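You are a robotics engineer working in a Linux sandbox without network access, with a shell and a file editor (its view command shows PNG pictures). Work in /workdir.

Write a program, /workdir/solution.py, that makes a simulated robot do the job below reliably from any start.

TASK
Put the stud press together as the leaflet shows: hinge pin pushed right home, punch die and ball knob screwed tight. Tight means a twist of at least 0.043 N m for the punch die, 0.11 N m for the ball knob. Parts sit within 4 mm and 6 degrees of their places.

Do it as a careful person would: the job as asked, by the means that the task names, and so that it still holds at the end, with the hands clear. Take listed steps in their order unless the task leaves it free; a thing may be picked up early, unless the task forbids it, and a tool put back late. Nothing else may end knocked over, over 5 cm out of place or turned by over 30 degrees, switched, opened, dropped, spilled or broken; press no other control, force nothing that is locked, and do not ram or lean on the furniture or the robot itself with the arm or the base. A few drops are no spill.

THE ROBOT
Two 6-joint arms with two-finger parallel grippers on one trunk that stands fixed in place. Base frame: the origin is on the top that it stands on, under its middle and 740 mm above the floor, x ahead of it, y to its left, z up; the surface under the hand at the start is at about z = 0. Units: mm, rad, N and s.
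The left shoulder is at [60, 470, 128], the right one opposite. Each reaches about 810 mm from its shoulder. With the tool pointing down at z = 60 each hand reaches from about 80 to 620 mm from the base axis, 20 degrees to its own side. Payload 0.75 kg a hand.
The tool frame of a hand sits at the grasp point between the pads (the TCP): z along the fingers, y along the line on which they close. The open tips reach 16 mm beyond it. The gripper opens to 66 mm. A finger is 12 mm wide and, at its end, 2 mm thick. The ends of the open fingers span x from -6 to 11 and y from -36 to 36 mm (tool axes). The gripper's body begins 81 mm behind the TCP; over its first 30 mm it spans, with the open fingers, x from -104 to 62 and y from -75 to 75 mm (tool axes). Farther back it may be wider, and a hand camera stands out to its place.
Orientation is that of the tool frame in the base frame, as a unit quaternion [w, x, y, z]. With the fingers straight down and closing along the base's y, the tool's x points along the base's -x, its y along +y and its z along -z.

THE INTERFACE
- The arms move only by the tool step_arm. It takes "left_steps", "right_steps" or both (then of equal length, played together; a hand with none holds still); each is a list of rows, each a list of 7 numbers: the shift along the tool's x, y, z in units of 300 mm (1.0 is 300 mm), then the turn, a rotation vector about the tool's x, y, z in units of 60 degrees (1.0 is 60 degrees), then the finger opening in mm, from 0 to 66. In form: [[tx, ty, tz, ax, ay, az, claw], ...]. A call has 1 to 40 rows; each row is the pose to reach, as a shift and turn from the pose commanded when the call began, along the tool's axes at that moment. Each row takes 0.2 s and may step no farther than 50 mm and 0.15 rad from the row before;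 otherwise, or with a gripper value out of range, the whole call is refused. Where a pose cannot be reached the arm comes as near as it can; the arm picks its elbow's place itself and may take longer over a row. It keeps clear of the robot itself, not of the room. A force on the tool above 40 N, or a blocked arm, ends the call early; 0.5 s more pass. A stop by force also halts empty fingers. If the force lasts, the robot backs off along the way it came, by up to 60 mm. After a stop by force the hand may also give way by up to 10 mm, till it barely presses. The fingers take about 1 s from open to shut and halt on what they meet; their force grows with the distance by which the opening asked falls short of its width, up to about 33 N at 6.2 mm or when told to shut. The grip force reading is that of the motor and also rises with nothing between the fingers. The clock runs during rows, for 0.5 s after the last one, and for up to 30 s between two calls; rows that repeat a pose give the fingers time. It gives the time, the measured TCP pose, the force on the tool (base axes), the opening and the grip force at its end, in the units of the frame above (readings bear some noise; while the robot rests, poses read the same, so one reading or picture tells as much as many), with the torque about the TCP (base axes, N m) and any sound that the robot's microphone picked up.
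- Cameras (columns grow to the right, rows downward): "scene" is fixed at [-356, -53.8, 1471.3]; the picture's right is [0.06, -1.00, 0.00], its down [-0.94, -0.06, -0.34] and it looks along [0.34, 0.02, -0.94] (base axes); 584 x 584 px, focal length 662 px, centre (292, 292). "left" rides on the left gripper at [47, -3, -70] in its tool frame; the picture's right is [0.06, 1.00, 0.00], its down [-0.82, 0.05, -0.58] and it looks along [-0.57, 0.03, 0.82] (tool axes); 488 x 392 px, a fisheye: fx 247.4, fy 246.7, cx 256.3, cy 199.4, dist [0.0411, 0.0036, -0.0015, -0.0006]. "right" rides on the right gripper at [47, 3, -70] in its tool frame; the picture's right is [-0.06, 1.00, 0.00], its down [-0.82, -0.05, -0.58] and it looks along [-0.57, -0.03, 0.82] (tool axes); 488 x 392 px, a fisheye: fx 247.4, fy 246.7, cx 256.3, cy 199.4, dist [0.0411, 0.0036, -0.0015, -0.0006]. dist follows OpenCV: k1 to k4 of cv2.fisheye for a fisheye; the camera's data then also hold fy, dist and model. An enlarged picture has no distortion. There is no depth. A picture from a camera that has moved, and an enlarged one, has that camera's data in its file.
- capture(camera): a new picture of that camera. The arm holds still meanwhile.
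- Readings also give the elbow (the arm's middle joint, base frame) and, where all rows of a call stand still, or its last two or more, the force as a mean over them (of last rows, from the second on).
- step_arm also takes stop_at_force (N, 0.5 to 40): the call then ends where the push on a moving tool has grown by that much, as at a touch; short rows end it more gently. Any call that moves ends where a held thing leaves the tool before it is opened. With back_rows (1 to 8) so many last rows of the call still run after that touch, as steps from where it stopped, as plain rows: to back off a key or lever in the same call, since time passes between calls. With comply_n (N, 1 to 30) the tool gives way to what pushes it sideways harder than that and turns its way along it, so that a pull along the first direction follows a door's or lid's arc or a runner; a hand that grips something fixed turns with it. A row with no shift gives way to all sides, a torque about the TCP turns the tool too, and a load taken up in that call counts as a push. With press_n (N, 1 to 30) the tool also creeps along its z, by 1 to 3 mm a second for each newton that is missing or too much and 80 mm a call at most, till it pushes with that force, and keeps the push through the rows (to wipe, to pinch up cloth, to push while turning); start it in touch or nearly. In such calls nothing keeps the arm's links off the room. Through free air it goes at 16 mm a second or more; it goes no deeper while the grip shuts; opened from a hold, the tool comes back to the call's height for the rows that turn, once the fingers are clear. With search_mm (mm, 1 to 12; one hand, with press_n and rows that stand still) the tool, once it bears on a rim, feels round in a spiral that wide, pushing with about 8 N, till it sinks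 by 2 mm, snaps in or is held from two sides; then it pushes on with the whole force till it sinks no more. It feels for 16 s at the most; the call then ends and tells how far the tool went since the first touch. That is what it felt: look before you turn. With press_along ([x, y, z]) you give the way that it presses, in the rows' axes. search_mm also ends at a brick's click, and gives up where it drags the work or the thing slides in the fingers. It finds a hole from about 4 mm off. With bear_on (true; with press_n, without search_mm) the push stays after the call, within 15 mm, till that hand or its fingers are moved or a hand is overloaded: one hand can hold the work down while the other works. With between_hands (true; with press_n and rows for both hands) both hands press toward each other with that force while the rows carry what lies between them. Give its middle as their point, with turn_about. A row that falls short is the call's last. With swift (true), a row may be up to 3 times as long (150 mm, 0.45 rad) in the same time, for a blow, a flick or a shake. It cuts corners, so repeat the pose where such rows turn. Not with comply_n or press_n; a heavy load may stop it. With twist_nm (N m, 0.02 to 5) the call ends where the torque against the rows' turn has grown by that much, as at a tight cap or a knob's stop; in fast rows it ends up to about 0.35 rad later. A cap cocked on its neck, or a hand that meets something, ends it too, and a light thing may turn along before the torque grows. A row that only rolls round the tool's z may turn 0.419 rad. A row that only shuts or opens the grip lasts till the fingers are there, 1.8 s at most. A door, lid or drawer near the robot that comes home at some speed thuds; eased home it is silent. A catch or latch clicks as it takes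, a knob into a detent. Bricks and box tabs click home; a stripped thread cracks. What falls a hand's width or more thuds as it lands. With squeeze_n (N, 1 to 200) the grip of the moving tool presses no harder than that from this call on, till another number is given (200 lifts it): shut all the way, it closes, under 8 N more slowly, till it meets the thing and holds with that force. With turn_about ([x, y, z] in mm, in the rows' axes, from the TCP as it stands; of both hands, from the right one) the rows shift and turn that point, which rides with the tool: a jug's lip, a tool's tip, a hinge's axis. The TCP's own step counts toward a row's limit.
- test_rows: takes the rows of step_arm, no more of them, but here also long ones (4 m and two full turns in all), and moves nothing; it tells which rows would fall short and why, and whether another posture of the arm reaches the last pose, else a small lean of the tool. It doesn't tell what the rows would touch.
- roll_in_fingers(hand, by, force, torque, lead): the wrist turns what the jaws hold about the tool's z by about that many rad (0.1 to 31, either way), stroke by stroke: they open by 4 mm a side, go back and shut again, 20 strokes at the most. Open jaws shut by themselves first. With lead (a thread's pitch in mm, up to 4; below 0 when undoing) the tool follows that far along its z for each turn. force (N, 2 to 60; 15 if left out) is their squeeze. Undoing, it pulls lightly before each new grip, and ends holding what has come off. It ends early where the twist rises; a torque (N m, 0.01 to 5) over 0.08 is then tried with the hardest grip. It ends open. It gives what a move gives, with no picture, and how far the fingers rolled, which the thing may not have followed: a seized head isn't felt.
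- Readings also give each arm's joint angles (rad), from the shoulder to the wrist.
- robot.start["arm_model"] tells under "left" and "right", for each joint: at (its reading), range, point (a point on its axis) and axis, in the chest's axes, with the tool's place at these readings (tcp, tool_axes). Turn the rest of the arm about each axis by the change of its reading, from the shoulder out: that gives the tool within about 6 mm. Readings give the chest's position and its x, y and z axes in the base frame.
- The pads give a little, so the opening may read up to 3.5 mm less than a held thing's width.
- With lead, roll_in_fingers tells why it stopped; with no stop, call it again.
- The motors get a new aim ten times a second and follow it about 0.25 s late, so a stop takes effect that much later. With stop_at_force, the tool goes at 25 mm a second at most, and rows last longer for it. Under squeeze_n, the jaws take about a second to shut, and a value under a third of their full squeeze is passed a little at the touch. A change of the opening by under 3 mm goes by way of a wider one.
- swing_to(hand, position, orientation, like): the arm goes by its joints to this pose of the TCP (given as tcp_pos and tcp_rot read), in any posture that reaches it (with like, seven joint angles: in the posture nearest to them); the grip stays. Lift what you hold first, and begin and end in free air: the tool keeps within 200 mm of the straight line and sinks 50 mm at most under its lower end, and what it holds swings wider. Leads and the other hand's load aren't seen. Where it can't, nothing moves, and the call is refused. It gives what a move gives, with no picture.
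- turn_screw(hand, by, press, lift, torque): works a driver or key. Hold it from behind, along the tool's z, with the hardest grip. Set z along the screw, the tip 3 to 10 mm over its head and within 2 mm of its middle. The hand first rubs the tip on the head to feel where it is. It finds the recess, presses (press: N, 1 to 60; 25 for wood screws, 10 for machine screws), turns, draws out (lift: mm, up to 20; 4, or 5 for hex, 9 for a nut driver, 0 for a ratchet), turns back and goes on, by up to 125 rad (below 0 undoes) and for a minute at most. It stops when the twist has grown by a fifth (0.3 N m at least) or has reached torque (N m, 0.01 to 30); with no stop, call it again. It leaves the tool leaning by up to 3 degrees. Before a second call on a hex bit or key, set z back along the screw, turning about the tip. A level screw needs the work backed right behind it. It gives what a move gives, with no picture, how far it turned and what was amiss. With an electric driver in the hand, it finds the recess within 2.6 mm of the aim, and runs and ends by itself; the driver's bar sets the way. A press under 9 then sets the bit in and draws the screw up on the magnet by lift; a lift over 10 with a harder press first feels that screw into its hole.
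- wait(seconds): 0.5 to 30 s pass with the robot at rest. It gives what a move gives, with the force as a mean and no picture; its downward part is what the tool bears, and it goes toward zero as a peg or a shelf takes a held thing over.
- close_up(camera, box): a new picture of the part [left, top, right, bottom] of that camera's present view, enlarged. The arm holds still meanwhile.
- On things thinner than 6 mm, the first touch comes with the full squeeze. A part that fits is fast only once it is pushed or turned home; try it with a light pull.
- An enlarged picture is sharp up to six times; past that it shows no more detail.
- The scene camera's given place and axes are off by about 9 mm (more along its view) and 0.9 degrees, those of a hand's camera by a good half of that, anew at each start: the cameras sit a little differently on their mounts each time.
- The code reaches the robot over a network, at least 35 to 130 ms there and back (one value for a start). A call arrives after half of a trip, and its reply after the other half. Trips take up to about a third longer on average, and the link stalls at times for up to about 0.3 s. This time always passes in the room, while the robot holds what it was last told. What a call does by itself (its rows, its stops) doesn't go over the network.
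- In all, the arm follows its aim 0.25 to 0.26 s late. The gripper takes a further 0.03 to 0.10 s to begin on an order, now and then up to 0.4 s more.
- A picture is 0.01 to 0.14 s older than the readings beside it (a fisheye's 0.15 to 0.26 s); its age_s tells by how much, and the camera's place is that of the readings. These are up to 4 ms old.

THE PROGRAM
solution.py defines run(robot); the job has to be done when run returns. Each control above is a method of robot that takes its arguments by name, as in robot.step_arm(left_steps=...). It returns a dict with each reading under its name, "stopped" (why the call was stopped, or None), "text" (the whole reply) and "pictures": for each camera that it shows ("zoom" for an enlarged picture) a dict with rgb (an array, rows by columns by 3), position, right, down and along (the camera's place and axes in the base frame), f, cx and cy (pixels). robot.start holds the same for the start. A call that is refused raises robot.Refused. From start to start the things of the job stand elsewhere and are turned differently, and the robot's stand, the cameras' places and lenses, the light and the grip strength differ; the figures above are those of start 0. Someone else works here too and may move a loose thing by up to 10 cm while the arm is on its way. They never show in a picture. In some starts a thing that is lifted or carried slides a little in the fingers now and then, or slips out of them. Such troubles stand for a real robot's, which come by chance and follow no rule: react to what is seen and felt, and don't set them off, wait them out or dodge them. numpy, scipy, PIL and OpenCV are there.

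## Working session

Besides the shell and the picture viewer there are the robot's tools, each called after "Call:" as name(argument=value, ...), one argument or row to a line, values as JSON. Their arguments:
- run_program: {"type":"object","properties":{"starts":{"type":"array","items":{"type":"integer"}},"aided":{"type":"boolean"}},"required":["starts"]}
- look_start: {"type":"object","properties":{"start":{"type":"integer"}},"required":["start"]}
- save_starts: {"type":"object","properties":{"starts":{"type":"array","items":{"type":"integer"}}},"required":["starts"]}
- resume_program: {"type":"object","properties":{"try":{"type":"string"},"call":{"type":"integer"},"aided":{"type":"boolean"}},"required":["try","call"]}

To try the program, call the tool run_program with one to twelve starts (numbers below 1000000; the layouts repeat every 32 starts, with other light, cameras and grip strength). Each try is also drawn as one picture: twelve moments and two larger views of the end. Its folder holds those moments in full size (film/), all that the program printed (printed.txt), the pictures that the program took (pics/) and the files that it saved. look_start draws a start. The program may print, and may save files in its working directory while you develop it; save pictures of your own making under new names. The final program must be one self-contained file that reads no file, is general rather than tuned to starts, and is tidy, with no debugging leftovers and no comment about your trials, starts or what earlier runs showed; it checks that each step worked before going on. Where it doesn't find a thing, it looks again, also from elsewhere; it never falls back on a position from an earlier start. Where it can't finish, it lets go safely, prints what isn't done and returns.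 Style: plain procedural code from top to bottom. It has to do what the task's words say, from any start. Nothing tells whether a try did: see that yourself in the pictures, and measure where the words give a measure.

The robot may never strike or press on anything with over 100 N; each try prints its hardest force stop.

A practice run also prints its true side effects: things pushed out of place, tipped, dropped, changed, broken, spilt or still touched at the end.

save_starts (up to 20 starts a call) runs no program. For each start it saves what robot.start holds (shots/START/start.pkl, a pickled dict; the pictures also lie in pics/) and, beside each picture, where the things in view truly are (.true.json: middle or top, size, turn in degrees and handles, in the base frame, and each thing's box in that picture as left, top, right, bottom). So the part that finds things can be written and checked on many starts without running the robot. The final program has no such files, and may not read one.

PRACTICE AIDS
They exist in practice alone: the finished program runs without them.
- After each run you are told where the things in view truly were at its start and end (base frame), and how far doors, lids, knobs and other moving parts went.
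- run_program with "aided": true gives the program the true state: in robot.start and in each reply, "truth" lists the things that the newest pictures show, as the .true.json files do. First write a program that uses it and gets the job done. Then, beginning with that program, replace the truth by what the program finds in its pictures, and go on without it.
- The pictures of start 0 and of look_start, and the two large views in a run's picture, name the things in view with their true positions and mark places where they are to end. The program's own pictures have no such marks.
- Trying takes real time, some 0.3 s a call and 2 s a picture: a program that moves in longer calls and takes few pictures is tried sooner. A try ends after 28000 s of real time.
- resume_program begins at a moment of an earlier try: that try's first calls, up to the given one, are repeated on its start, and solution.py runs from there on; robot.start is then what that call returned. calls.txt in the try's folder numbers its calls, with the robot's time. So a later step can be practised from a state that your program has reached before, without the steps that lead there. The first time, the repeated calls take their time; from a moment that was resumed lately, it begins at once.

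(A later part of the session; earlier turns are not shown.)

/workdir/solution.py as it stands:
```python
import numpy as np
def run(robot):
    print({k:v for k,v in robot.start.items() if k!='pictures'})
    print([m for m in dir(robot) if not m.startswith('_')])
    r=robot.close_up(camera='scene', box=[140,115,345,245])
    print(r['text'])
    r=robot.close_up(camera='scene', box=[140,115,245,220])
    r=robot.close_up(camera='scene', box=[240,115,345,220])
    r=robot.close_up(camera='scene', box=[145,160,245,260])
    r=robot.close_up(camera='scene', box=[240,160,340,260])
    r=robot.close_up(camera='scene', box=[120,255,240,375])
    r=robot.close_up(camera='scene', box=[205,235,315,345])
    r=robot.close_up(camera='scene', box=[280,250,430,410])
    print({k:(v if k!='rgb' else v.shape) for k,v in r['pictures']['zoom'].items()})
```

View /workdir/runs/002_start0/pics/001_zoom.png

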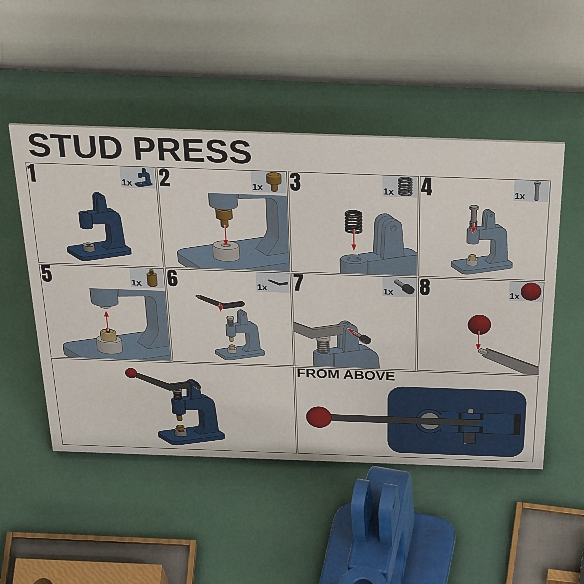

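View /workdir/runs/002_start0/pics/002_zoom.png

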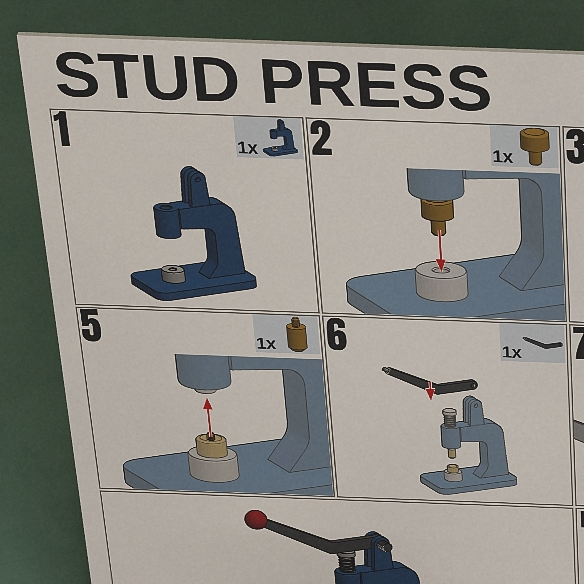

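View /workdir/runs/002_start0/pics/003_zoom.png

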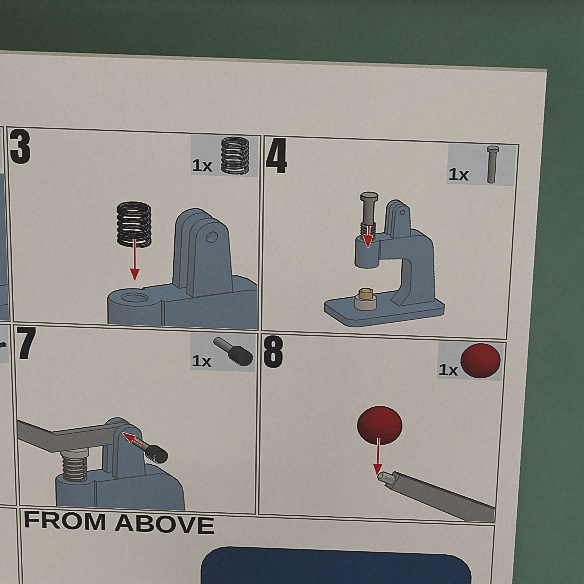

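View /workdir/runs/002_start0/pics/004_zoom.png

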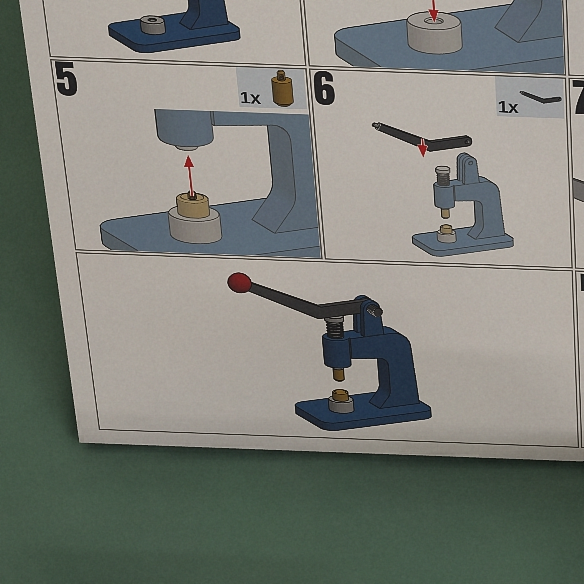

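View /workdir/runs/002_start0/pics/005_zoom.png

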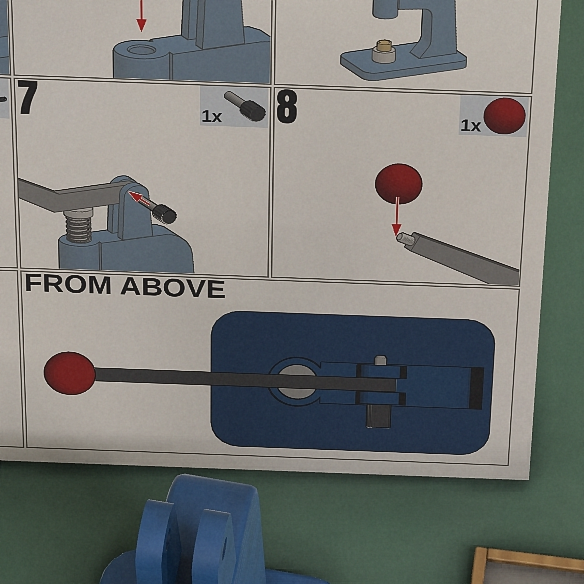

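View /workdir/runs/002_start0/pics/006_zoom.png

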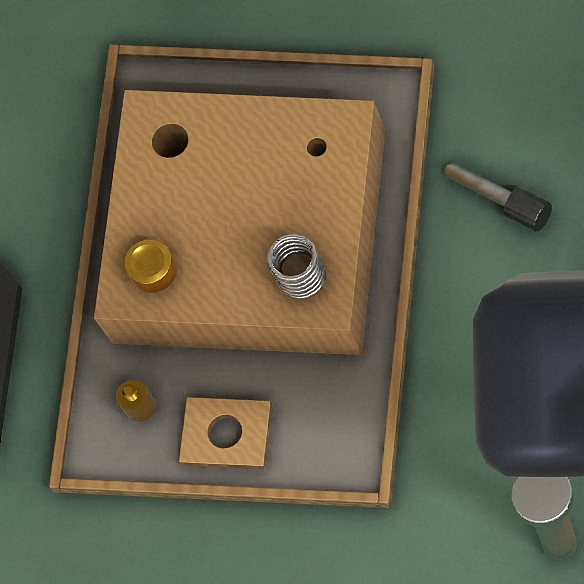

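View /workdir/runs/002_start0/pics/007_zoom.png

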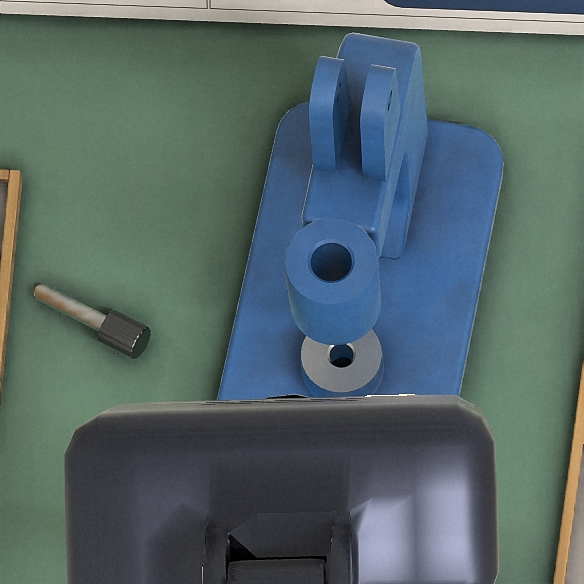

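View /workdir/runs/002_start0/pics/008_zoom.png

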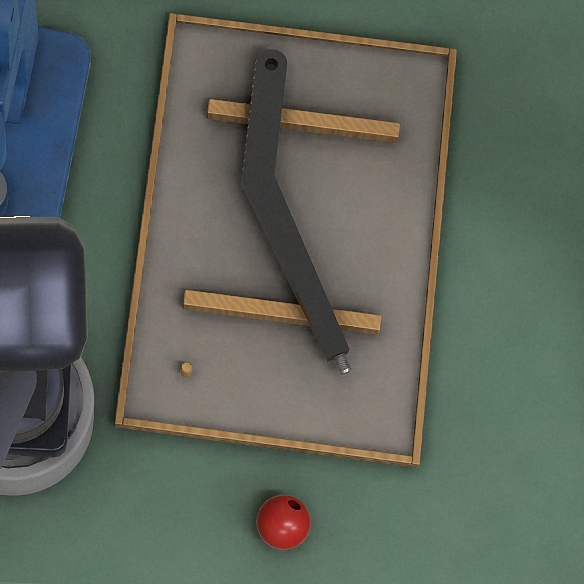

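View /workdir/runs/002_start0/film.png

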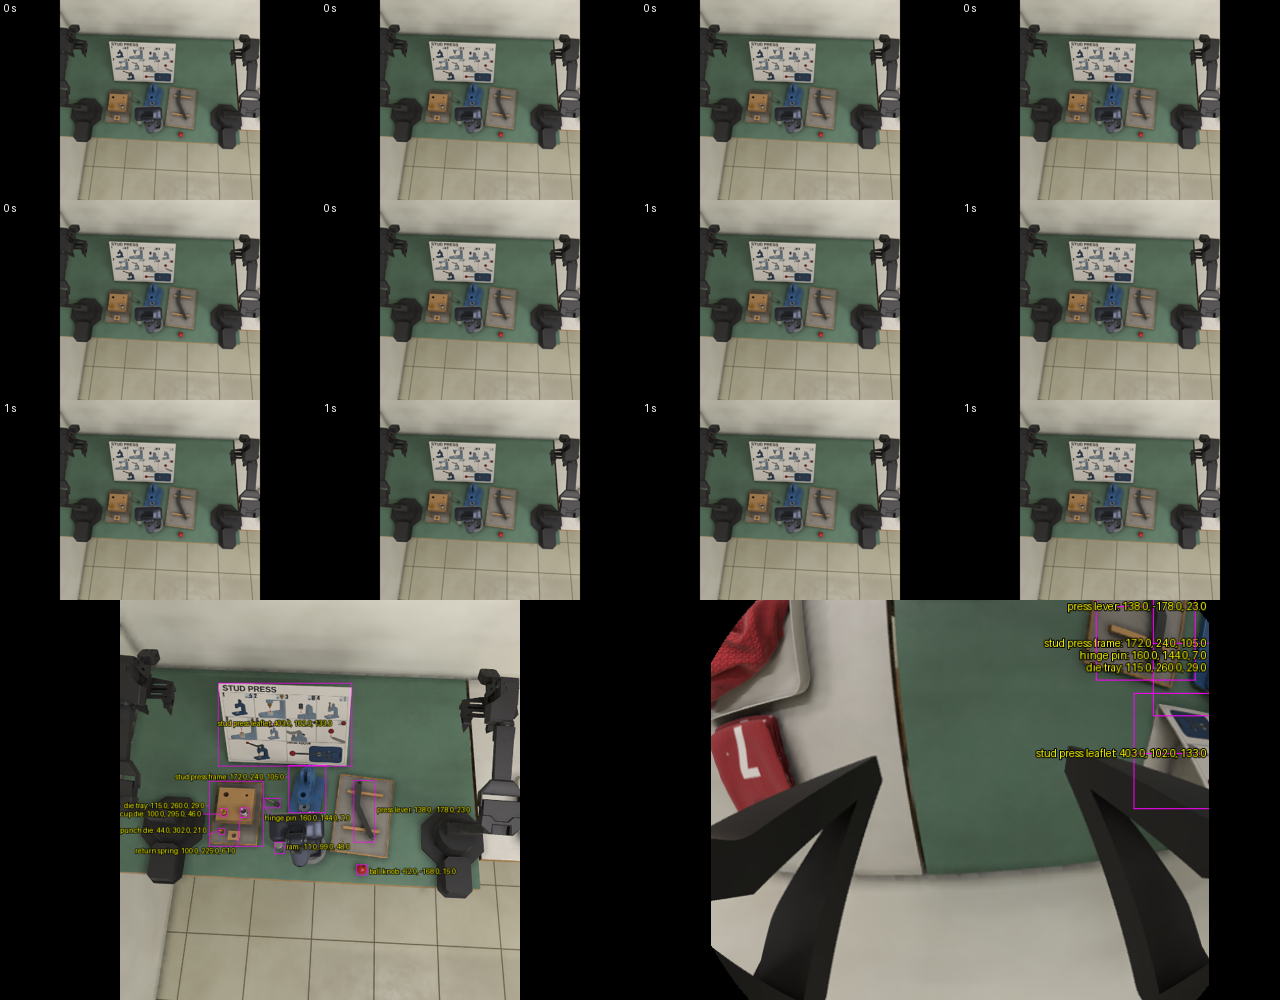

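```bash
cd /workdir; cat > /tmp/a.py <<'EOF'
import json,glob,numpy as np,pickle
from PIL import Image
for s in range(16):
    t=json.load(open(f'shots/{s}/pics/000_scene.true.json'))
    d=pickle.load(open(f'shots/{s}/start.pkl','rb'))
    print('---',s, d['left_tcp_pos'], d['right_tcp_pos'], d['chest position'], d['pictures']['scene']['position'], d['pictures']['scene']['f'], d['arm_model']['left']['point'][1],d['arm_model']['right']['point'][1])
    for x in t['things']:
        print('  ',x['name'].ljust(20),x['centre'],x['size'],x['yaw'],x['tilt'])
for k in range(2):
  W=Image.new('RGB',(4*480,2*400))
  for s in range(8):
    im=Image.open(f'shots/{s+8*k}/pics/000_scene.png').crop((50,80,530,480))
    W.paste(im,((s%4)*480,(s//4)*400))
  W.save(f'/tmp/m{k}.png')
EOF
python3 /tmp/a.py
```

```text
--- 0 [298.1, 443.1, 357.2] [300.4, -469.7, 324.0] [0.1, -0.0, 128.1] [-356.   -53.8 1471.3] 661.6 [60.0, 470.0, 0.0] [60.0, -470.0, 0.0]
   stud press frame     [172.0, 24.0, 105.0] [104.0, 180.0, 211.0] -98.0 0
   cup die              [100.0, 295.0, 46.0] [22.0, 22.0, 29.0] -90.0 0
   return spring        [100.0, 225.0, 61.0] [23.0, 22.0, 30.0] -90.0 0
   ram                  [-11.0, 99.0, 48.0] [27.0, 27.0, 96.0] 8.0 0
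   press lever          [138.0, -178.0, 23.0] [10.0, 59.0, 215.0] -77.0 90
   hinge pin            [160.0, 144.0, 7.0] [16.0, 16.0, 56.0] 156.0 84
   punch die            [44.0, 302.0, 21.0] [15.0, 15.0, 30.0] -42.0 0
   ball knob            [-62.0, -168.0, 15.0] [33.0, 33.0, 31.0] 93.0 134
   die tray             [115.0, 260.0, 29.0] [160.0, 225.0, 58.0] -90.0 0
   stud press leaflet   [403.0, 102.0, 133.0] [420.0, 193.0, 265.0] -90.0 0
--- 1 [296.3, 297.0, 337.8] [281.4, -58.8, 264.5] [0.1, -0.2, 128.0] [-116.  -105.3 1011.7] 569.6 [60.0, 470.0, 0.0] [60.0, -470.0, 0.0]
   stud press frame     [184.0, -27.0, 105.0] [104.0, 180.0, 211.0] -87.0 0
   cup die              [180.0, 288.0, 46.0] [22.0, 22.0, 29.0] -85.0 0
   return spring        [187.0, 219.0, 61.0] [23.0, 22.0, 30.0] -85.0 0
   ram                  [39.0, 261.0, 48.0] [27.0, 27.0, 96.0] 15.0 0
   press lever          [194.0, -217.0, 23.0] [10.0, 59.0, 215.0] -72.0 90
   hinge pin            [194.0, 58.0, 7.0] [16.0, 16.0, 56.0] -98.0 84
   punch die            [103.0, 302.0, 21.0] [15.0, 15.0, 30.0] -75.0 0
   ball knob            [-14.0, -104.0, 16.0] [33.0, 33.0, 31.0] 12.0 0
   stud press leaflet   [462.0, 24.0, 133.0] [420.0, 193.0, 265.0] -89.0 0
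   lever tray           [183.0, -211.0, 9.0] [190.0, 280.0, 18.0] -90.0 0
   die tray             [198.0, 255.0, 29.0] [160.0, 225.0, 58.0] -85.0 0
--- 2 [273.2, 96.0, 305.4] [332.5, -117.0, 264.7] [0.1, 0.1, 128.1] [ -55.4 -149.5 1002.3] 683.8 [60.0, 470.0, 0.0] [60.0, -470.0, 0.0]
   stud press frame     [240.0, 11.0, 105.0] [104.0, 180.0, 211.0] 162.0 0
   cup die              [150.0, 245.0, 46.0] [22.0, 22.0, 29.0] -90.0 0
   return spring        [150.0, 175.0, 61.0] [23.0, 22.0, 30.0] -90.0 0
   ram                  [27.0, 89.0, 48.0] [27.0, 27.0, 96.0] 13.0 0
   press lever          [176.0, -212.0, 23.0] [10.0, 59.0, 215.0] -72.0 90
   hinge pin            [300.0, 152.0, 7.0] [16.0, 16.0, 56.0] 8.0 84
   punch die            [92.0, 27.0, 15.0] [15.0, 15.0, 30.0] 168.0 0
   ball knob            [-6.0, -203.0, 16.0] [33.0, 33.0, 31.0] -150.0 0
   stud press leaflet   [438.0, 10.0, 133.0] [420.0, 193.0, 265.0] -88.0 0
   lever tray           [165.0, -205.0, 9.0] [190.0, 280.0, 18.0] -90.0 0
   die tray             [165.0, 210.0, 29.0] [160.0, 225.0, 58.0] -90.0 0
--- 3 [301.5, 185.8, 264.4] [335.4, -107.7, 263.8] [0.1, -0.0, 128.2] [-173.6  -77.5  983.6] 699.2 [60.0, 470.0, 0.0] [60.0, -470.0, 0.0]
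   stud press frame     [227.0, -16.0, 105.0] [104.0, 180.0, 211.0] -93.0 0
   cup die              [144.0, 261.0, 46.0] [22.0, 22.0, 29.0] -93.0 0
   return spring        [141.0, 191.0, 61.0] [23.0, 22.0, 30.0] -93.0 0
   ram                  [89.0, 139.0, 48.0] [27.0, 27.0, 96.0] -67.0 0
   press lever          [190.0, -204.0, 23.0] [10.0, 59.0, 215.0] -67.0 90
   hinge pin            [255.0, 87.0, 7.0] [16.0, 16.0, 56.0] 120.0 84
   punch die            [98.0, 192.0, 21.0] [15.0, 15.0, 30.0] 105.0 0
   ball knob            [-17.0, -257.0, 16.0] [33.0, 33.0, 31.0] 74.0 0
   stud press leaflet   [451.0, -32.0, 133.0] [420.0, 193.0, 265.0] -89.0 0
   die tray             [157.0, 225.0, 29.0] [160.0, 225.0, 58.0] -93.0 0
   lever tray           [179.0, -198.0, 9.0] [190.0, 280.0, 18.0] -85.0 0
--- 4 [275.7, 222.6, 297.1] [300.1, -469.8, 324.4] [0.1, -0.1, 128.0] [-250.7   -9.3 1397. ] 721.2 [60.0, 470.0, 0.0] [60.0, -470.0, 0.0]
   stud press frame     [178.0, -10.0, 105.0] [104.0, 180.0, 211.0] 110.0 0
   cup die              [150.0, 245.0, 46.0] [22.0, 22.0, 29.0] -90.0 0
   return spring        [150.0, 175.0, 61.0] [23.0, 22.0, 30.0] -90.0 0
   ram                  [-3.0, 139.0, 48.0] [27.0, 27.0, 96.0] 59.0 0
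   press lever          [200.0, -251.0, 23.0] [10.0, 59.0, 215.0] -70.0 90
   hinge pin            [197.0, 91.0, 7.0] [16.0, 16.0, 56.0] -116.0 84
   punch die            [152.0, 321.0, 15.0] [15.0, 15.0, 30.0] 99.0 0
   ball knob            [23.0, -80.0, 16.0] [33.0, 33.0, 31.0] -112.0 0
   die tray             [165.0, 210.0, 29.0] [160.0, 225.0, 58.0] -90.0 0
   stud press leaflet   [461.0, 14.0, 133.0] [420.0, 193.0, 265.0] -92.0 0
   lever tray           [188.0, -245.0, 9.0] [190.0, 280.0, 18.0] -87.0 0
--- 5 [335.4, 379.7, 331.6] [300.0, -469.2, 324.4] [0.1, 0.2, 128.2] [-358.5   -6.4 1406.2] 686.8 [60.0, 470.0, 0.0] [60.0, -470.0, 0.0]
   stud press frame     [204.0, 35.0, 105.0] [104.0, 180.0, 211.0] -103.0 0
   cup die              [141.0, 316.0, 46.0] [22.0, 22.0, 29.0] -87.0 0
   return spring        [145.0, 246.0, 61.0] [23.0, 22.0, 30.0] -87.0 0
   ram                  [248.0, 331.0, 54.0] [27.0, 27.0, 96.0] 147.0 0
   press lever          [195.0, -181.0, 23.0] [10.0, 59.0, 215.0] -76.0 90
   hinge pin            [243.0, 206.0, 14.0] [16.0, 16.0, 56.0] 171.0 90
   punch die            [100.0, 306.0, 21.0] [15.0, 15.0, 30.0] -19.0 0
   ball knob            [11.0, -128.0, 16.0] [33.0, 33.0, 31.0] 28.0 0
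   die tray             [158.0, 282.0, 29.0] [160.0, 225.0, 58.0] -87.0 0
   stud press leaflet   [462.0, 78.0, 133.0] [420.0, 193.0, 265.0] -88.0 0
--- 6 [307.8, 174.4, 287.9] [339.7, -92.2, 264.0] [-0.1, 0.1, 128.0] [-168.9 -123.3 1006.6] 788.9 [60.0, 470.0, 0.0] [60.0, -470.0, 0.0]
   stud press frame     [209.0, -1.0, 105.0] [104.0, 180.0, 211.0] 92.0 0
   cup die              [149.0, 267.0, 46.0] [22.0, 22.0, 29.0] -94.0 0
   return spring        [144.0, 197.0, 61.0] [23.0, 22.0, 30.0] -94.0 0
   ram                  [142.0, 141.0, 48.0] [27.0, 27.0, 96.0] 79.0 0
   press lever          [194.0, -239.0, 23.0] [10.0, 59.0, 215.0] -78.0 90
   hinge pin            [188.0, 162.0, 13.0] [16.0, 16.0, 56.0] -86.0 84
   punch die            [75.0, 109.0, 15.0] [15.0, 15.0, 30.0] -179.0 0
   ball knob            [-13.0, -94.0, 16.0] [33.0, 33.0, 31.0] 119.0 0
   stud press leaflet   [461.0, -12.0, 133.0] [420.0, 193.0, 265.0] -89.0 0
   die tray             [161.0, 231.0, 29.0] [160.0, 225.0, 58.0] -94.0 0
   lever tray           [184.0, -231.0, 9.0] [190.0, 280.0, 18.0] -95.0 0
--- 7 [312.2, 167.2, 287.1] [339.0, -94.6, 263.3] [-0.0, -0.2, 128.1] [-190.9   -3.3 1359.6] 802.3 [60.0, 470.0, 0.0] [60.0, -470.0, 0.0]
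   stud press frame     [235.0, -1.0, 105.0] [104.0, 180.0, 211.0] -95.0 0
   cup die              [150.0, 245.0, 46.0] [22.0, 22.0, 29.0] -90.0 0
   return spring        [150.0, 175.0, 61.0] [23.0, 22.0, 30.0] -90.0 0
   ram                  [287.0, 224.0, 48.0] [27.0, 27.0, 96.0] 97.0 0
   press lever          [193.0, -212.0, 23.0] [10.0, 59.0, 215.0] -79.0 90
   hinge pin            [280.0, 114.0, 7.0] [16.0, 16.0, 56.0] 123.0 84
   punch die            [39.0, 169.0, 15.0] [15.0, 15.0, 30.0] -63.0 0
   ball knob            [-1.0, -93.0, 16.0] [33.0, 33.0, 31.0] 20.0 0
   stud press leaflet   [460.0, -52.0, 133.0] [420.0, 193.0, 265.0] -93.0 0
   die tray             [165.0, 210.0, 29.0] [160.0, 225.0, 58.0] -90.0 0
   lever tray           [182.0, -204.0, 9.0] [190.0, 280.0, 18.0] -96.0 0
--- 8 [331.4, 255.8, 266.3] [300.5, -469.6, 324.3] [0.1, -0.0, 128.2] [-324.4 -521.   854.1] 691.1 [60.0, 470.0, 0.0] [60.0, -470.0, 0.0]
   stud press frame     [215.0, 7.0, 105.0] [104.0, 180.0, 211.0] -96.0 0
   cup die              [148.0, 245.0, 46.0] [22.0, 22.0, 29.0] -89.0 0
   return spring        [149.0, 175.0, 61.0] [23.0, 22.0, 30.0] -89.0 0
   ram                  [128.0, 120.0, 48.0] [27.0, 27.0, 96.0] -81.0 0
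   press lever          [162.0, -271.0, 23.0] [10.0, 59.0, 215.0] -59.0 90
   hinge pin            [186.0, 143.0, 13.0] [16.0, 16.0, 56.0] 86.0 84
   punch die            [180.0, 405.0, 15.0] [15.0, 15.0, 30.0] -123.0 0
   ball knob            [13.0, -102.0, 16.0] [33.0, 33.0, 31.0] -113.0 0
   die tray             [164.0, 210.0, 29.0] [160.0, 225.0, 58.0] -89.0 0
   stud press leaflet   [447.0, -21.0, 133.0] [420.0, 193.0, 265.0] -90.0 0
   lever tray           [150.0, -267.0, 9.0] [190.0, 280.0, 18.0] -77.0 0
--- 9 [358.4, 376.5, 266.2] [300.0, -470.1, 324.1] [0.0, -0.1, 128.0] [-311.1  -36.9 1471.3] 718.3 [60.0, 470.0, 0.0] [60.0, -470.0, 0.0]
   stud press frame     [149.0, 8.0, 105.0] [104.0, 180.0, 211.0] 153.0 0
   cup die              [84.0, 269.0, 46.0] [22.0, 22.0, 29.0] -85.0 0
   return spring        [90.0, 199.0, 61.0] [23.0, 22.0, 30.0] -85.0 0
   ram                  [27.0, 168.0, 54.0] [27.0, 27.0, 96.0] -159.0 0
   press lever          [98.0, -259.0, 23.0] [10.0, 59.0, 215.0] -82.0 90
   hinge pin            [262.0, 198.0, 7.0] [16.0, 16.0, 56.0] -40.0 84
   punch die            [-1.0, 266.0, 21.0] [15.0, 15.0, 30.0] 160.0 0
   ball knob            [-1.0, -179.0, 22.0] [33.0, 33.0, 31.0] -100.0 0
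   die tray             [102.0, 235.0, 29.0] [160.0, 225.0, 58.0] -85.0 0
   stud press leaflet   [414.0, 41.0, 133.0] [420.0, 193.0, 265.0] -89.0 0
   lever tray           [88.0, -250.0, 9.0] [190.0, 280.0, 18.0] -100.0 0
--- 10 [397.5, 386.2, 266.3] [300.3, -469.5, 323.9] [0.2, -0.0, 128.2] [-289.3 -440.5  993.1] 608.0 [60.0, 470.0, 0.0] [60.0, -470.0, 0.0]
   stud press frame     [180.0, 8.0, 105.0] [104.0, 180.0, 211.0] -156.0 0
   cup die              [150.0, 245.0, 46.0] [22.0, 22.0, 29.0] -90.0 0
   return spring        [150.0, 175.0, 61.0] [23.0, 22.0, 30.0] -90.0 0
   ram                  [43.0, 155.0, 48.0] [27.0, 27.0, 96.0] 154.0 0
   press lever          [194.0, -249.0, 23.0] [10.0, 59.0, 215.0] -67.0 90
   hinge pin            [318.0, 197.0, 7.0] [16.0, 16.0, 56.0] 129.0 84
   punch die            [52.0, 305.0, 15.0] [15.0, 15.0, 30.0] 31.0 0
   ball knob            [-10.0, -86.0, 16.0] [33.0, 33.0, 31.0] 72.0 0
   die tray             [165.0, 210.0, 29.0] [160.0, 225.0, 58.0] -90.0 0
   lever tray           [183.0, -244.0, 9.0] [190.0, 280.0, 18.0] -84.0 0
   stud press leaflet   [447.0, 7.0, 133.0] [420.0, 193.0, 265.0] -89.0 0
--- 11 [299.1, 328.0, 266.4] [300.0, -469.3, 324.1] [-0.0, 0.1, 128.1] [ -85.8  193.6 1047.7] 650.0 [60.0, 470.0, 0.0] [60.0, -470.0, 0.0]
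   stud press frame     [241.0, 51.0, 105.0] [104.0, 180.0, 211.0] -91.0 0
   cup die              [133.0, 306.0, 46.0] [22.0, 22.0, 29.0] -93.0 0
   return spring        [130.0, 236.0, 61.0] [23.0, 22.0, 30.0] -93.0 0
   ram                  [317.0, 182.0, 48.0] [27.0, 27.0, 96.0] -154.0 0
   press lever          [193.0, -161.0, 23.0] [10.0, 59.0, 215.0] -67.0 90
   hinge pin            [258.0, 236.0, 14.0] [16.0, 16.0, 56.0] -68.0 90
   punch die            [99.0, 293.0, 21.0] [15.0, 15.0, 30.0] -150.0 0
   ball knob            [-13.0, -106.0, 16.0] [33.0, 33.0, 31.0] 143.0 0
   die tray             [147.0, 270.0, 29.0] [160.0, 225.0, 58.0] -93.0 0
   stud press leaflet   [460.0, 75.0, 133.0] [420.0, 193.0, 265.0] -91.0 0
--- 12 [336.2, 288.4, 266.2] [300.7, -469.7, 324.2] [-0.1, 0.0, 128.0] [-268.9   80.3 1414.9] 688.3 [60.0, 470.0, 0.0] [60.0, -470.0, 0.0]
   stud press frame     [230.0, 49.0, 105.0] [104.0, 180.0, 211.0] 88.0 0
   cup die              [159.0, 269.0, 46.0] [22.0, 22.0, 29.0] -92.0 0
   return spring        [156.0, 199.0, 61.0] [23.0, 22.0, 30.0] -92.0 0
   ram                  [2.0, 270.0, 48.0] [27.0, 27.0, 96.0] -70.0 0
   press lever          [191.0, -204.0, 23.0] [10.0, 59.0, 215.0] -67.0 90
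   hinge pin            [202.0, 157.0, 16.0] [16.0, 16.0, 56.0] -75.0 77
   punch die            [7.0, 183.0, 15.0] [15.0, 15.0, 30.0] 9.0 0
   ball knob            [-15.0, -192.0, 16.0] [33.0, 33.0, 31.0] 115.0 0
   die tray             [172.0, 233.0, 29.0] [160.0, 225.0, 58.0] -92.0 0
   stud press leaflet   [460.0, 14.0, 133.0] [420.0, 193.0, 265.0] -89.0 0
   lever tray           [179.0, -198.0, 9.0] [190.0, 280.0, 18.0] -85.0 0
--- 13 [295.3, 195.5, 265.7] [284.5, -45.0, 264.0] [-0.0, -0.1, 128.0] [-508.8 -687.6  976.5] 802.3 [60.0, 470.0, 0.0] [60.0, -470.0, 0.0]
   stud press frame     [213.0, 10.0, 105.0] [104.0, 180.0, 211.0] 173.0 0
   cup die              [150.0, 245.0, 46.0] [22.0, 22.0, 29.0] -90.0 0
   return spring        [150.0, 175.0, 61.0] [23.0, 22.0, 30.0] -90.0 0
   ram                  [193.0, 386.0, 48.0] [27.0, 27.0, 96.0] -1.0 0
   press lever          [181.0, -218.0, 23.0] [10.0, 59.0, 215.0] -72.0 90
   hinge pin            [252.0, 152.0, 14.0] [16.0, 16.0, 56.0] 158.0 90
   punch die            [74.0, 243.0, 21.0] [15.0, 15.0, 30.0] 81.0 0
   ball knob            [-15.0, -174.0, 16.0] [33.0, 33.0, 31.0] 77.0 0
   stud press leaflet   [454.0, 75.0, 133.0] [420.0, 193.0, 265.0] -98.0 0
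   die tray             [165.0, 210.0, 29.0] [160.0, 225.0, 58.0] -90.0 0
   lever tray           [170.0, -211.0, 9.0] [190.0, 280.0, 18.0] -89.0 0
--- 14 [290.7, 202.0, 290.4] [280.8, -64.6, 264.2] [-0.0, -0.0, 128.0] [-330.8  418.2  943.2] 749.2 [60.0, 470.0, 0.0] [60.0, -470.0, 0.0]
   stud press frame     [189.0, 40.0, 105.0] [104.0, 180.0, 211.0] 96.0 0
   cup die              [150.0, 245.0, 46.0] [22.0, 22.0, 29.0] -90.0 0
   return spring        [150.0, 175.0, 61.0] [23.0, 22.0, 30.0] -90.0 0
   ram                  [165.0, 378.0, 48.0] [27.0, 27.0, 96.0] 92.0 0
   press lever          [199.0, -276.0, 23.0] [10.0, 59.0, 215.0] -74.0 90
   hinge pin            [159.0, 118.0, 11.0] [16.0, 16.0, 56.0] 123.0 97
   punch die            [13.0, 180.0, 15.0] [15.0, 15.0, 30.0] -64.0 0
   ball knob            [86.0, -83.0, 16.0] [33.0, 33.0, 31.0] 160.0 0
   stud press leaflet   [458.0, 26.0, 133.0] [420.0, 193.0, 265.0] -90.0 0
   die tray             [165.0, 210.0, 29.0] [160.0, 225.0, 58.0] -90.0 0
   lever tray           [188.0, -269.0, 9.0] [190.0, 280.0, 18.0] -91.0 0
--- 15 [295.1, 196.1, 266.4] [282.9, -48.4, 264.3] [0.0, 0.0, 128.1] [-161.    74.3 1006.1] 743.6 [60.0, 470.0, 0.0] [60.0, -470.0, 0.0]
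   stud press frame     [218.0, 15.0, 105.0] [104.0, 180.0, 211.0] -15.0 0
   cup die              [150.0, 245.0, 46.0] [22.0, 22.0, 29.0] -90.0 0
   return spring        [150.0, 175.0, 61.0] [23.0, 22.0, 30.0] -90.0 0
   ram                  [216.0, 298.0, 48.0] [27.0, 27.0, 96.0] -73.0 0
   press lever          [165.0, -240.0, 23.0] [10.0, 59.0, 215.0] -70.0 90
   hinge pin            [284.0, 225.0, 13.0] [16.0, 16.0, 56.0] 97.0 101
   punch die            [105.0, 178.0, 21.0] [15.0, 15.0, 30.0] 31.0 0
   ball knob            [90.0, -19.0, 16.0] [33.0, 33.0, 31.0] -90.0 0
   stud press leaflet   [447.0, -96.0, 133.0] [420.0, 193.0, 265.0] -94.0 0
   die tray             [165.0, 210.0, 29.0] [160.0, 225.0, 58.0] -90.0 0
   lever tray           [153.0, -234.0, 9.0] [190.0, 280.0, 18.0] -88.0 0
```

View /tmp/m0.png

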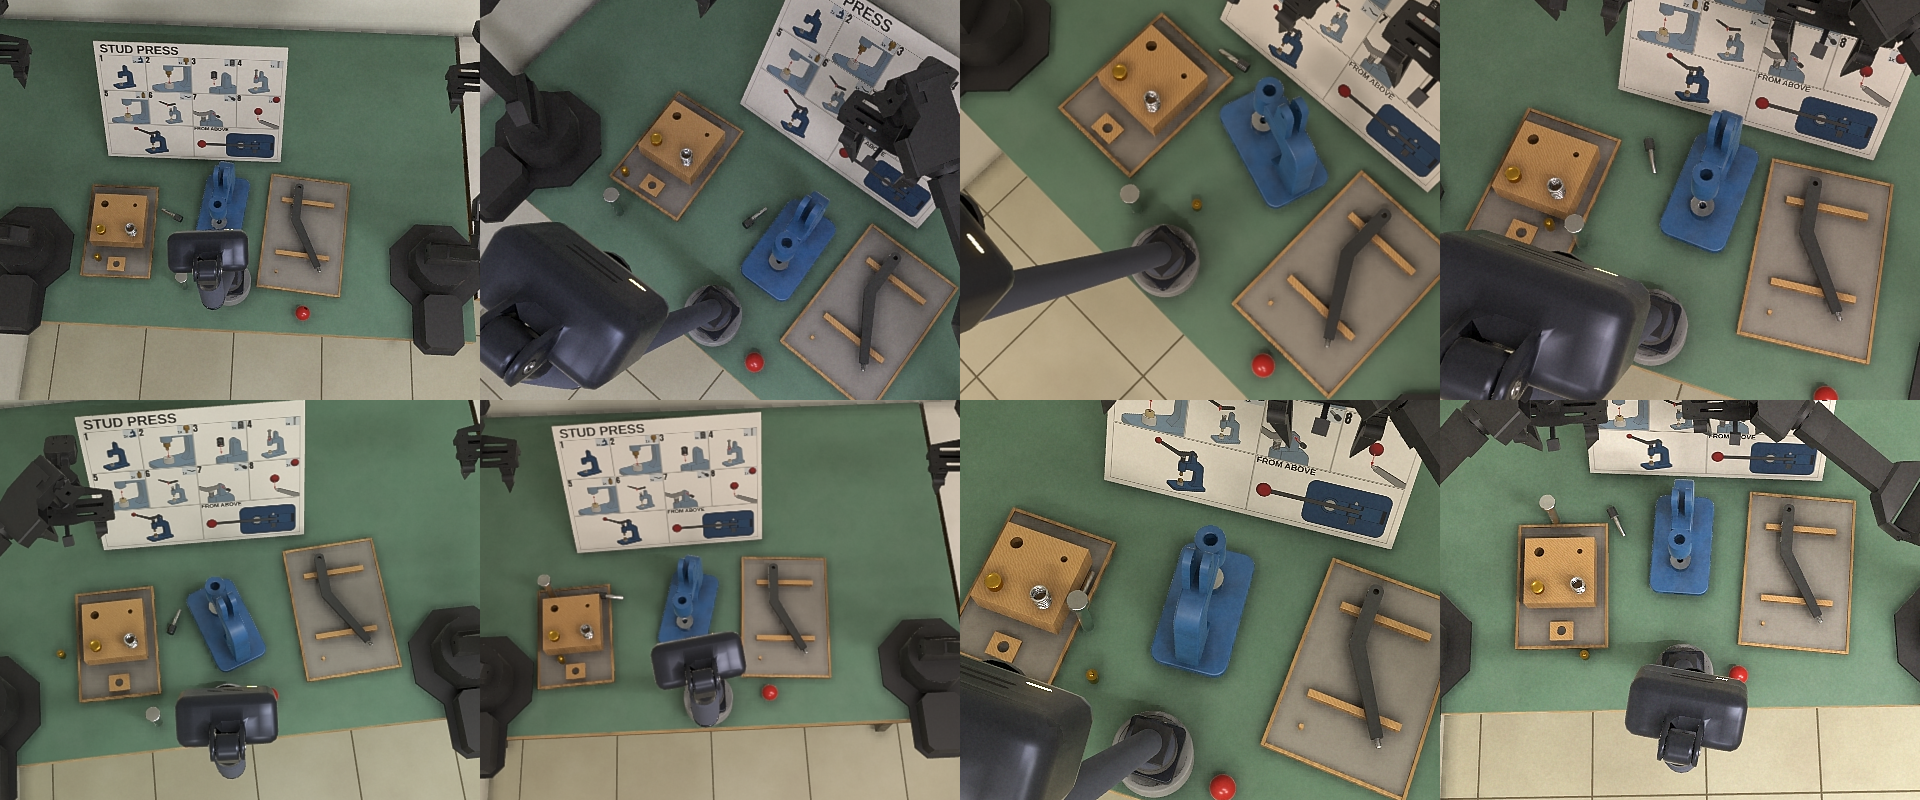

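View /tmp/m1.png

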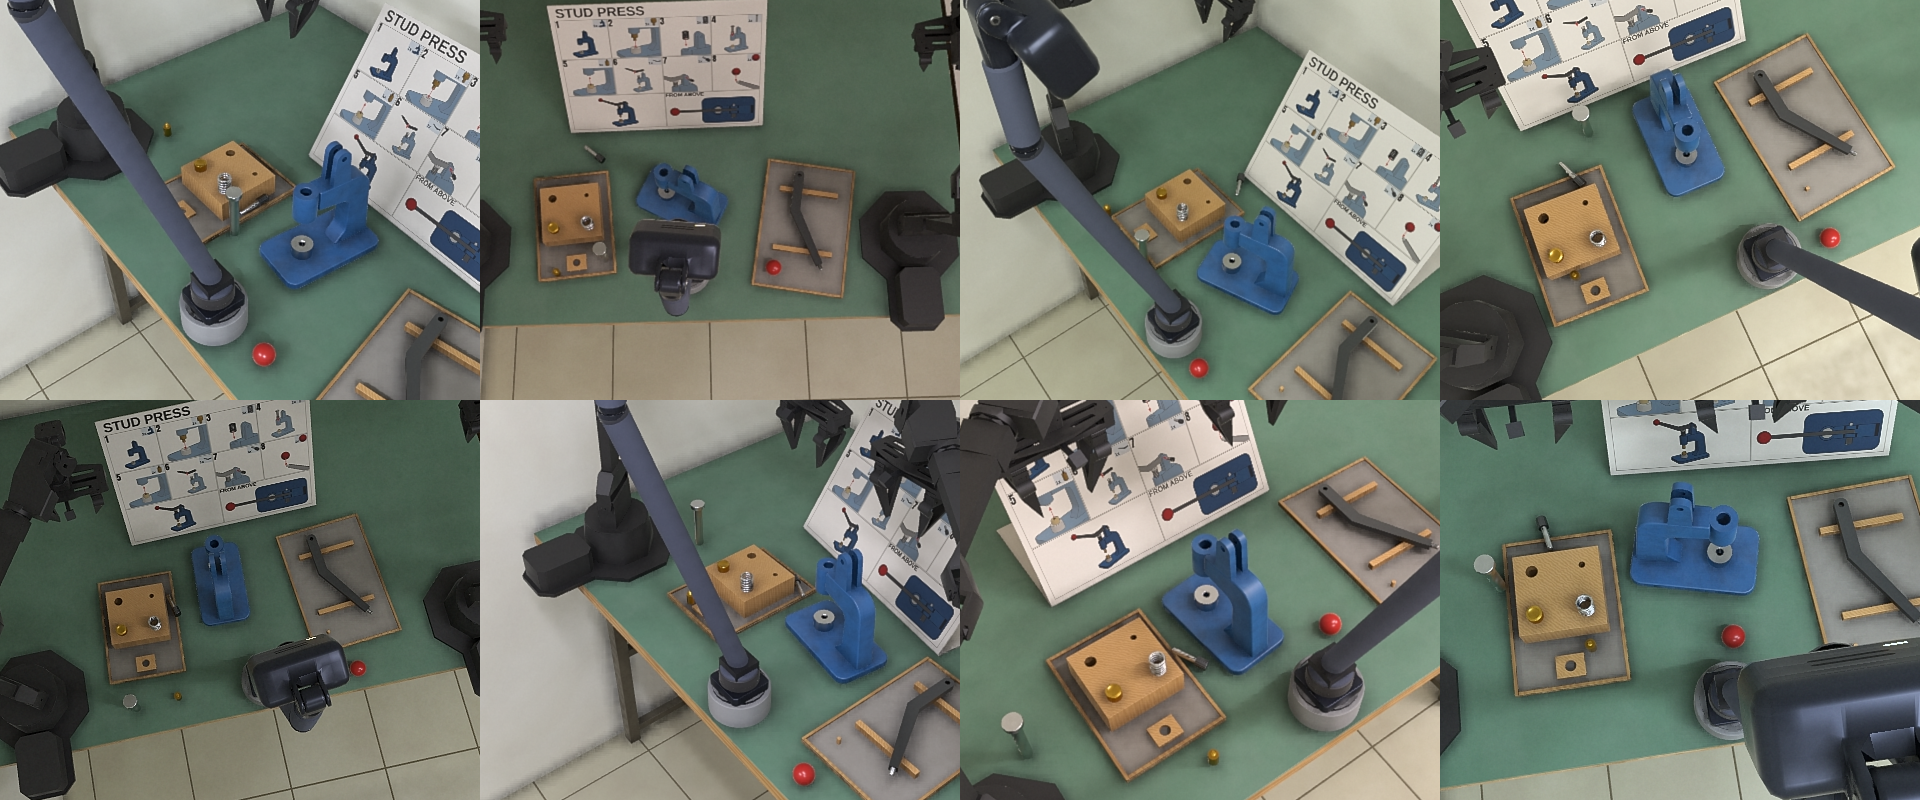

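```bash
mkdir -p /workdir/dev; cd /workdir; cat > dev/lib0.py <<'EOF'
import numpy as np, time, pickle, os
from scipy.spatial.transform import Rotation as Rot
np.set_printoptions(precision=2,suppress=True,linewidth=160)
def q2R(q): return Rot.from_quat([q[1],q[2],q[3],q[0]]).as_matrix()
def R2q(R):
    x,y,z,w=Rot.from_matrix(R).as_quat(); return [float(w),float(x),float(y),float(z)]
def unit(v): v=np.asarray(v,float); return v/np.linalg.norm(v)
def frame_zx(z,x):
    z=unit(z); x=np.asarray(x,float); x=unit(x-z*(x@z)); return np.stack([x,np.cross(z,x),z],1)
CMD={}; LAST={}; GAP={}
def init(robot):
    LAST.update(robot.start)
    for h in ('left','right'):
        CMD[h]=(np.array(robot.start[h+'_tcp_pos'],float),q2R(robot.start[h+'_tcp_rot'])); GAP[h]=66
def meas(h): return np.array(LAST[h+'_tcp_pos'],float),q2R(LAST[h+'_tcp_rot'])
def move(robot,h,p=None,R=None,gap=None,step=40,astep=0.12,hold=0,**kw):
    p0,R0=CMD[h]
    p=p0 if p is None else np.asarray(p,float); R=R0 if R is None else R
    if gap is not None: GAP[h]=gap
    d=R0.T@(p-p0); w=Rot.from_matrix(R0.T@R).as_rotvec()
    n=max(1,int(np.ceil(max(np.linalg.norm(d)/step,np.linalg.norm(w)/astep))))
    rows=[[*map(float,d*k/n/300),*map(float,w*k/n/(np.pi/3)),GAP[h]] for k in range(1,n+1)]
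    rows+=[rows[-1]]*hold
    r=robot.step_arm(**{h+'_steps':rows},**kw); LAST.update(r); CMD[h]=(p,R)
    return r
def swing(robot,h,p,R,**kw):
    r=robot.swing_to(hand=h,position=[float(x) for x in p],orientation=R2q(R),**kw); LAST.update(r); CMD[h]=(np.asarray(p,float),R); return r
def show(h,tag=''):
    p,R=meas(h); pc,Rc=CMD[h]
    print(tag,h,'t',LAST['t'],'cmd',pc,'err',p-pc,'rerr',np.degrees(Rot.from_matrix(R@Rc.T).as_rotvec()),'F',LAST[h+'_contact_force'],'q',LAST[h+'_joint angles'],LAST.get('stopped'))
EOF
cat dev/lib0.py > solution.py; cat >> solution.py <<'EOF'
def run(robot):
    init(robot)
    print(os.getcwd(), os.listdir('.'), os.path.exists('/workdir/dev'))
    t0=time.time()
    D=frame_zx([0,0,-1],[-1,0,0])
    r=move(robot,'left',[250,250,330],D); print(r['text']); print(r.keys(), r['pictures'].keys()); show('left')
    print(time.time()-t0)
    r=move(robot,'left',[200,250,250],D); show('left')
    for i in range(6):
        r=move(robot,'left',CMD['left'][0]+[1,0,0]); show('left')
    for i in range(8):
        r=move(robot,'left',CMD['left'][0]+[-1,0,0]); show('left')
    for i in range(6):
        r=move(robot,'left',CMD['left'][0]+[0,0,1]); show('left')
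    for i in range(8):
        r=move(robot,'left',CMD['left'][0]+[0,0,-1]); show('left')
    for i in range(6):
        r=move(robot,'left',CMD['left'][0]+[0,1,0]); show('left')
    for i in range(8):
        r=move(robot,'left',CMD['left'][0]+[0,-1,0]); show('left')
    print(time.time()-t0)
    r=robot.wait(seconds=3); LAST.update(r); show('left')
    r=robot.capture(camera='left'); print(r['text'], r.keys()); print(time.time()-t0)
    r=swing(robot,'left',[200,150,330],frame_zx([0,-1,-0.3],[0,0,-1])); print(r['text']); show('left')
    r=swing(robot,'right',[200,-100,330],frame_zx([0,1,0],[0,0,1])); print(r['text']); show('right')
    robot.capture(camera='left');robot.capture(camera='right');robot.capture(camera='scene')
    print(time.time()-t0)
    print(robot.test_rows(left_steps=[[0,0,1,0,0,0,66],[0,0,2,0,0,0,66],[0,0,3,0,0,0,66]]))
EOF
```

```text
(no output)
```

Call:
run_program(
  starts=[0],
  aided=true,
)

```text
start 0: the program ran to its end; ended at 44 s after 52 calls; force stops 0; side effects: none; picture: runs/003_start0/film.png
truly, at the start (base frame, mm): stud press frame middle [172.0, 24.0, 105.0], turned -98.0 degrees; cup die middle [100.0, 295.0, 46.0], turned -90.0 degrees; return spring middle [100.0, 225.0, 61.0], turned -90.0 degrees; ram middle [-11.0, 99.0, 48.0], turned 8.0 degrees; press lever middle [138.0, -178.0, 23.0], turned -77.0 degrees; hinge pin middle [160.0, 144.0, 7.0], turned 156.0 degrees; punch die middle [44.0, 302.0, 21.0], turned -42.0 degrees; ball knob middle [-62.0, -168.0, 15.0], turned 93.0 degrees; die tray middle [115.0, 260.0, 29.0], turned -90.0 degrees; stud press leaflet middle [403.0, 102.0, 133.0], turned -90.0 degrees
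truly, at the end (base frame, mm): stud press frame middle [172.0, 24.0, 105.0], turned -98.0 degrees; cup die middle [100.0, 295.0, 46.0], turned -90.0 degrees; return spring middle [100.0, 225.0, 61.0], turned -90.0 degrees; ram middle [-11.0, 99.0, 48.0], turned 8.0 degrees; press lever middle [138.0, -178.0, 23.0], turned -77.0 degrees; hinge pin middle [160.0, 144.0, 7.0], turned 156.0 degrees; punch die middle [44.0, 302.0, 21.0], turned -42.0 degrees; ball knob middle [-62.0, -168.0, 15.0], turned 93.0 degrees; stud press leaflet middle [403.0, 102.0, 133.0], turned -90.0 degrees; die tray middle [115.0, 260.0, 29.0], turned -90.0 degrees; lever tray middle [127.0, -170.0, 9.0], turned -95.0 degrees
[-17.0, 541.8, 415.0]
right_tcp_pos: [203.5, -98.9, 322.5]
right_tcp_rot: [-0.494, 0.506, 0.504, 0.496]
right_contact_force: [4.3, 3.3, 1.4]
right_torque: [-0.01, -0.17, 0.1]
right_finger_gap: 65.9
right_finger_force: 0.0
right_joint angles: [0.878, -0.391, 0.0, 2.307, 1.936, 0.75, 1.073]
right_elbow: [22.0, -514.8, 427.9]
chest position: [0.1, -0.0, 128.1]
chest axes: [[1.0, 0.0, 0.0], [0.0, 1.0, 0.0], [0.0, 0.0, 1.0]]
 right t 43.7 cmd [ 200. -100.  330.] err [ 3.5  1.1 -7.5] rerr [-1.15  0.   -0.23] F [4.3, 3.3, 1.4] q [0.878, -0.391, 0.0, 2.307, 1.936, 0.75, 1.073] None
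33.790560722351074
{'stopped': None, 'text': 'left hand would fall short: row 2, 3 (row 2: the arm would meet the other arm; short by 143.0 mm and 0.0 rad; no clear posture reaches the last pose from here)', 'left hand would fall short': 'row 2, 3 (row 2: the arm would meet the other arm; short by 143.0 mm and 0.0 rad; no clear posture reaches the last pose from here)', 'truth': [{'name': 'stud press frame', 'centre': [172.0, 24.0, 105.0], 'size': [104.0, 180.0, 211.0], 'yaw': -98.0, 'tilt': 0, 'foot_top_z': [0.0, 211.0]}, {'name': 'cup die', 'centre': [100.0, 295.0, 46.0], 'size': [22.0, 22.0, 29.0], 'yaw': -90.0, 'tilt': 0, 'foot_top_z': [31.0, 60.0]}, {'name': 'return spring', 'centre': [100.0, 225.0, 61.0], 'size': [23.0, 22.0, 30.0], 'yaw': -90.0, 'tilt': 0, 'foot_top_z': [46.0, 76.0]}, {'name': 'ram', 'centre': [-11.0, 99.0, 48.0], 'size': [27.0, 27.0, 96.0], 'yaw': 8.0, 'tilt': 0, 'foot_top_z': [0.0, 96.0]}, {'name': 'press lever', 'centre': [138.0, -178.0, 23.0], 'size': [10.0, 59.0, 215.0], 'yaw': -77.0, 'tilt': 90, 'foot_top_z': [18.0, 28.0]}, {'name': 'hinge pin', 'centre': [160.0, 144.0, 7.0], 'size': [16.0, 16.0, 56.0], 'yaw': 156.0, 'tilt': 84, 'foot_top_z': [-7.0, 21.0]}, {'name': 'punch die', 'centre': [44.0, 302.0, 21.0], 'size': [15.0, 15.0, 30.0], 'yaw': -42.0, 'tilt': 0, 'foot_top_z': [6.0, 36.0]}, {'name': 'ball knob', 'centre': [-62.0, -168.0, 15.0], 'size': [33.0, 33.0, 31.0], 'yaw': 93.0, 'tilt': 134, 'foot_top_z': [-13.0, 43.0]}, {'name': 'stud press leaflet', 'centre': [403.0, 102.0, 133.0], 'size': [420.0, 193.0, 265.0], 'yaw': -90.0, 'tilt': 0, 'foot_top_z': [0.0, 265.0]}, {'name': 'die tray', 'centre': [115.0, 260.0, 29.0], 'size': [160.0, 225.0, 58.0], 'yaw': -90.0, 'tilt': 0, 'foot_top_z': [0.0, 58.0]}, {'name': 'lever tray', 'centre': [127.0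, -170.0, 9.0], 'size': [190.0, 280.0, 18.0], 'yaw': -95.0, 'tilt': 0, 'foot_top_z': [0.0, 18.0]}], 'pictures': {}}
```

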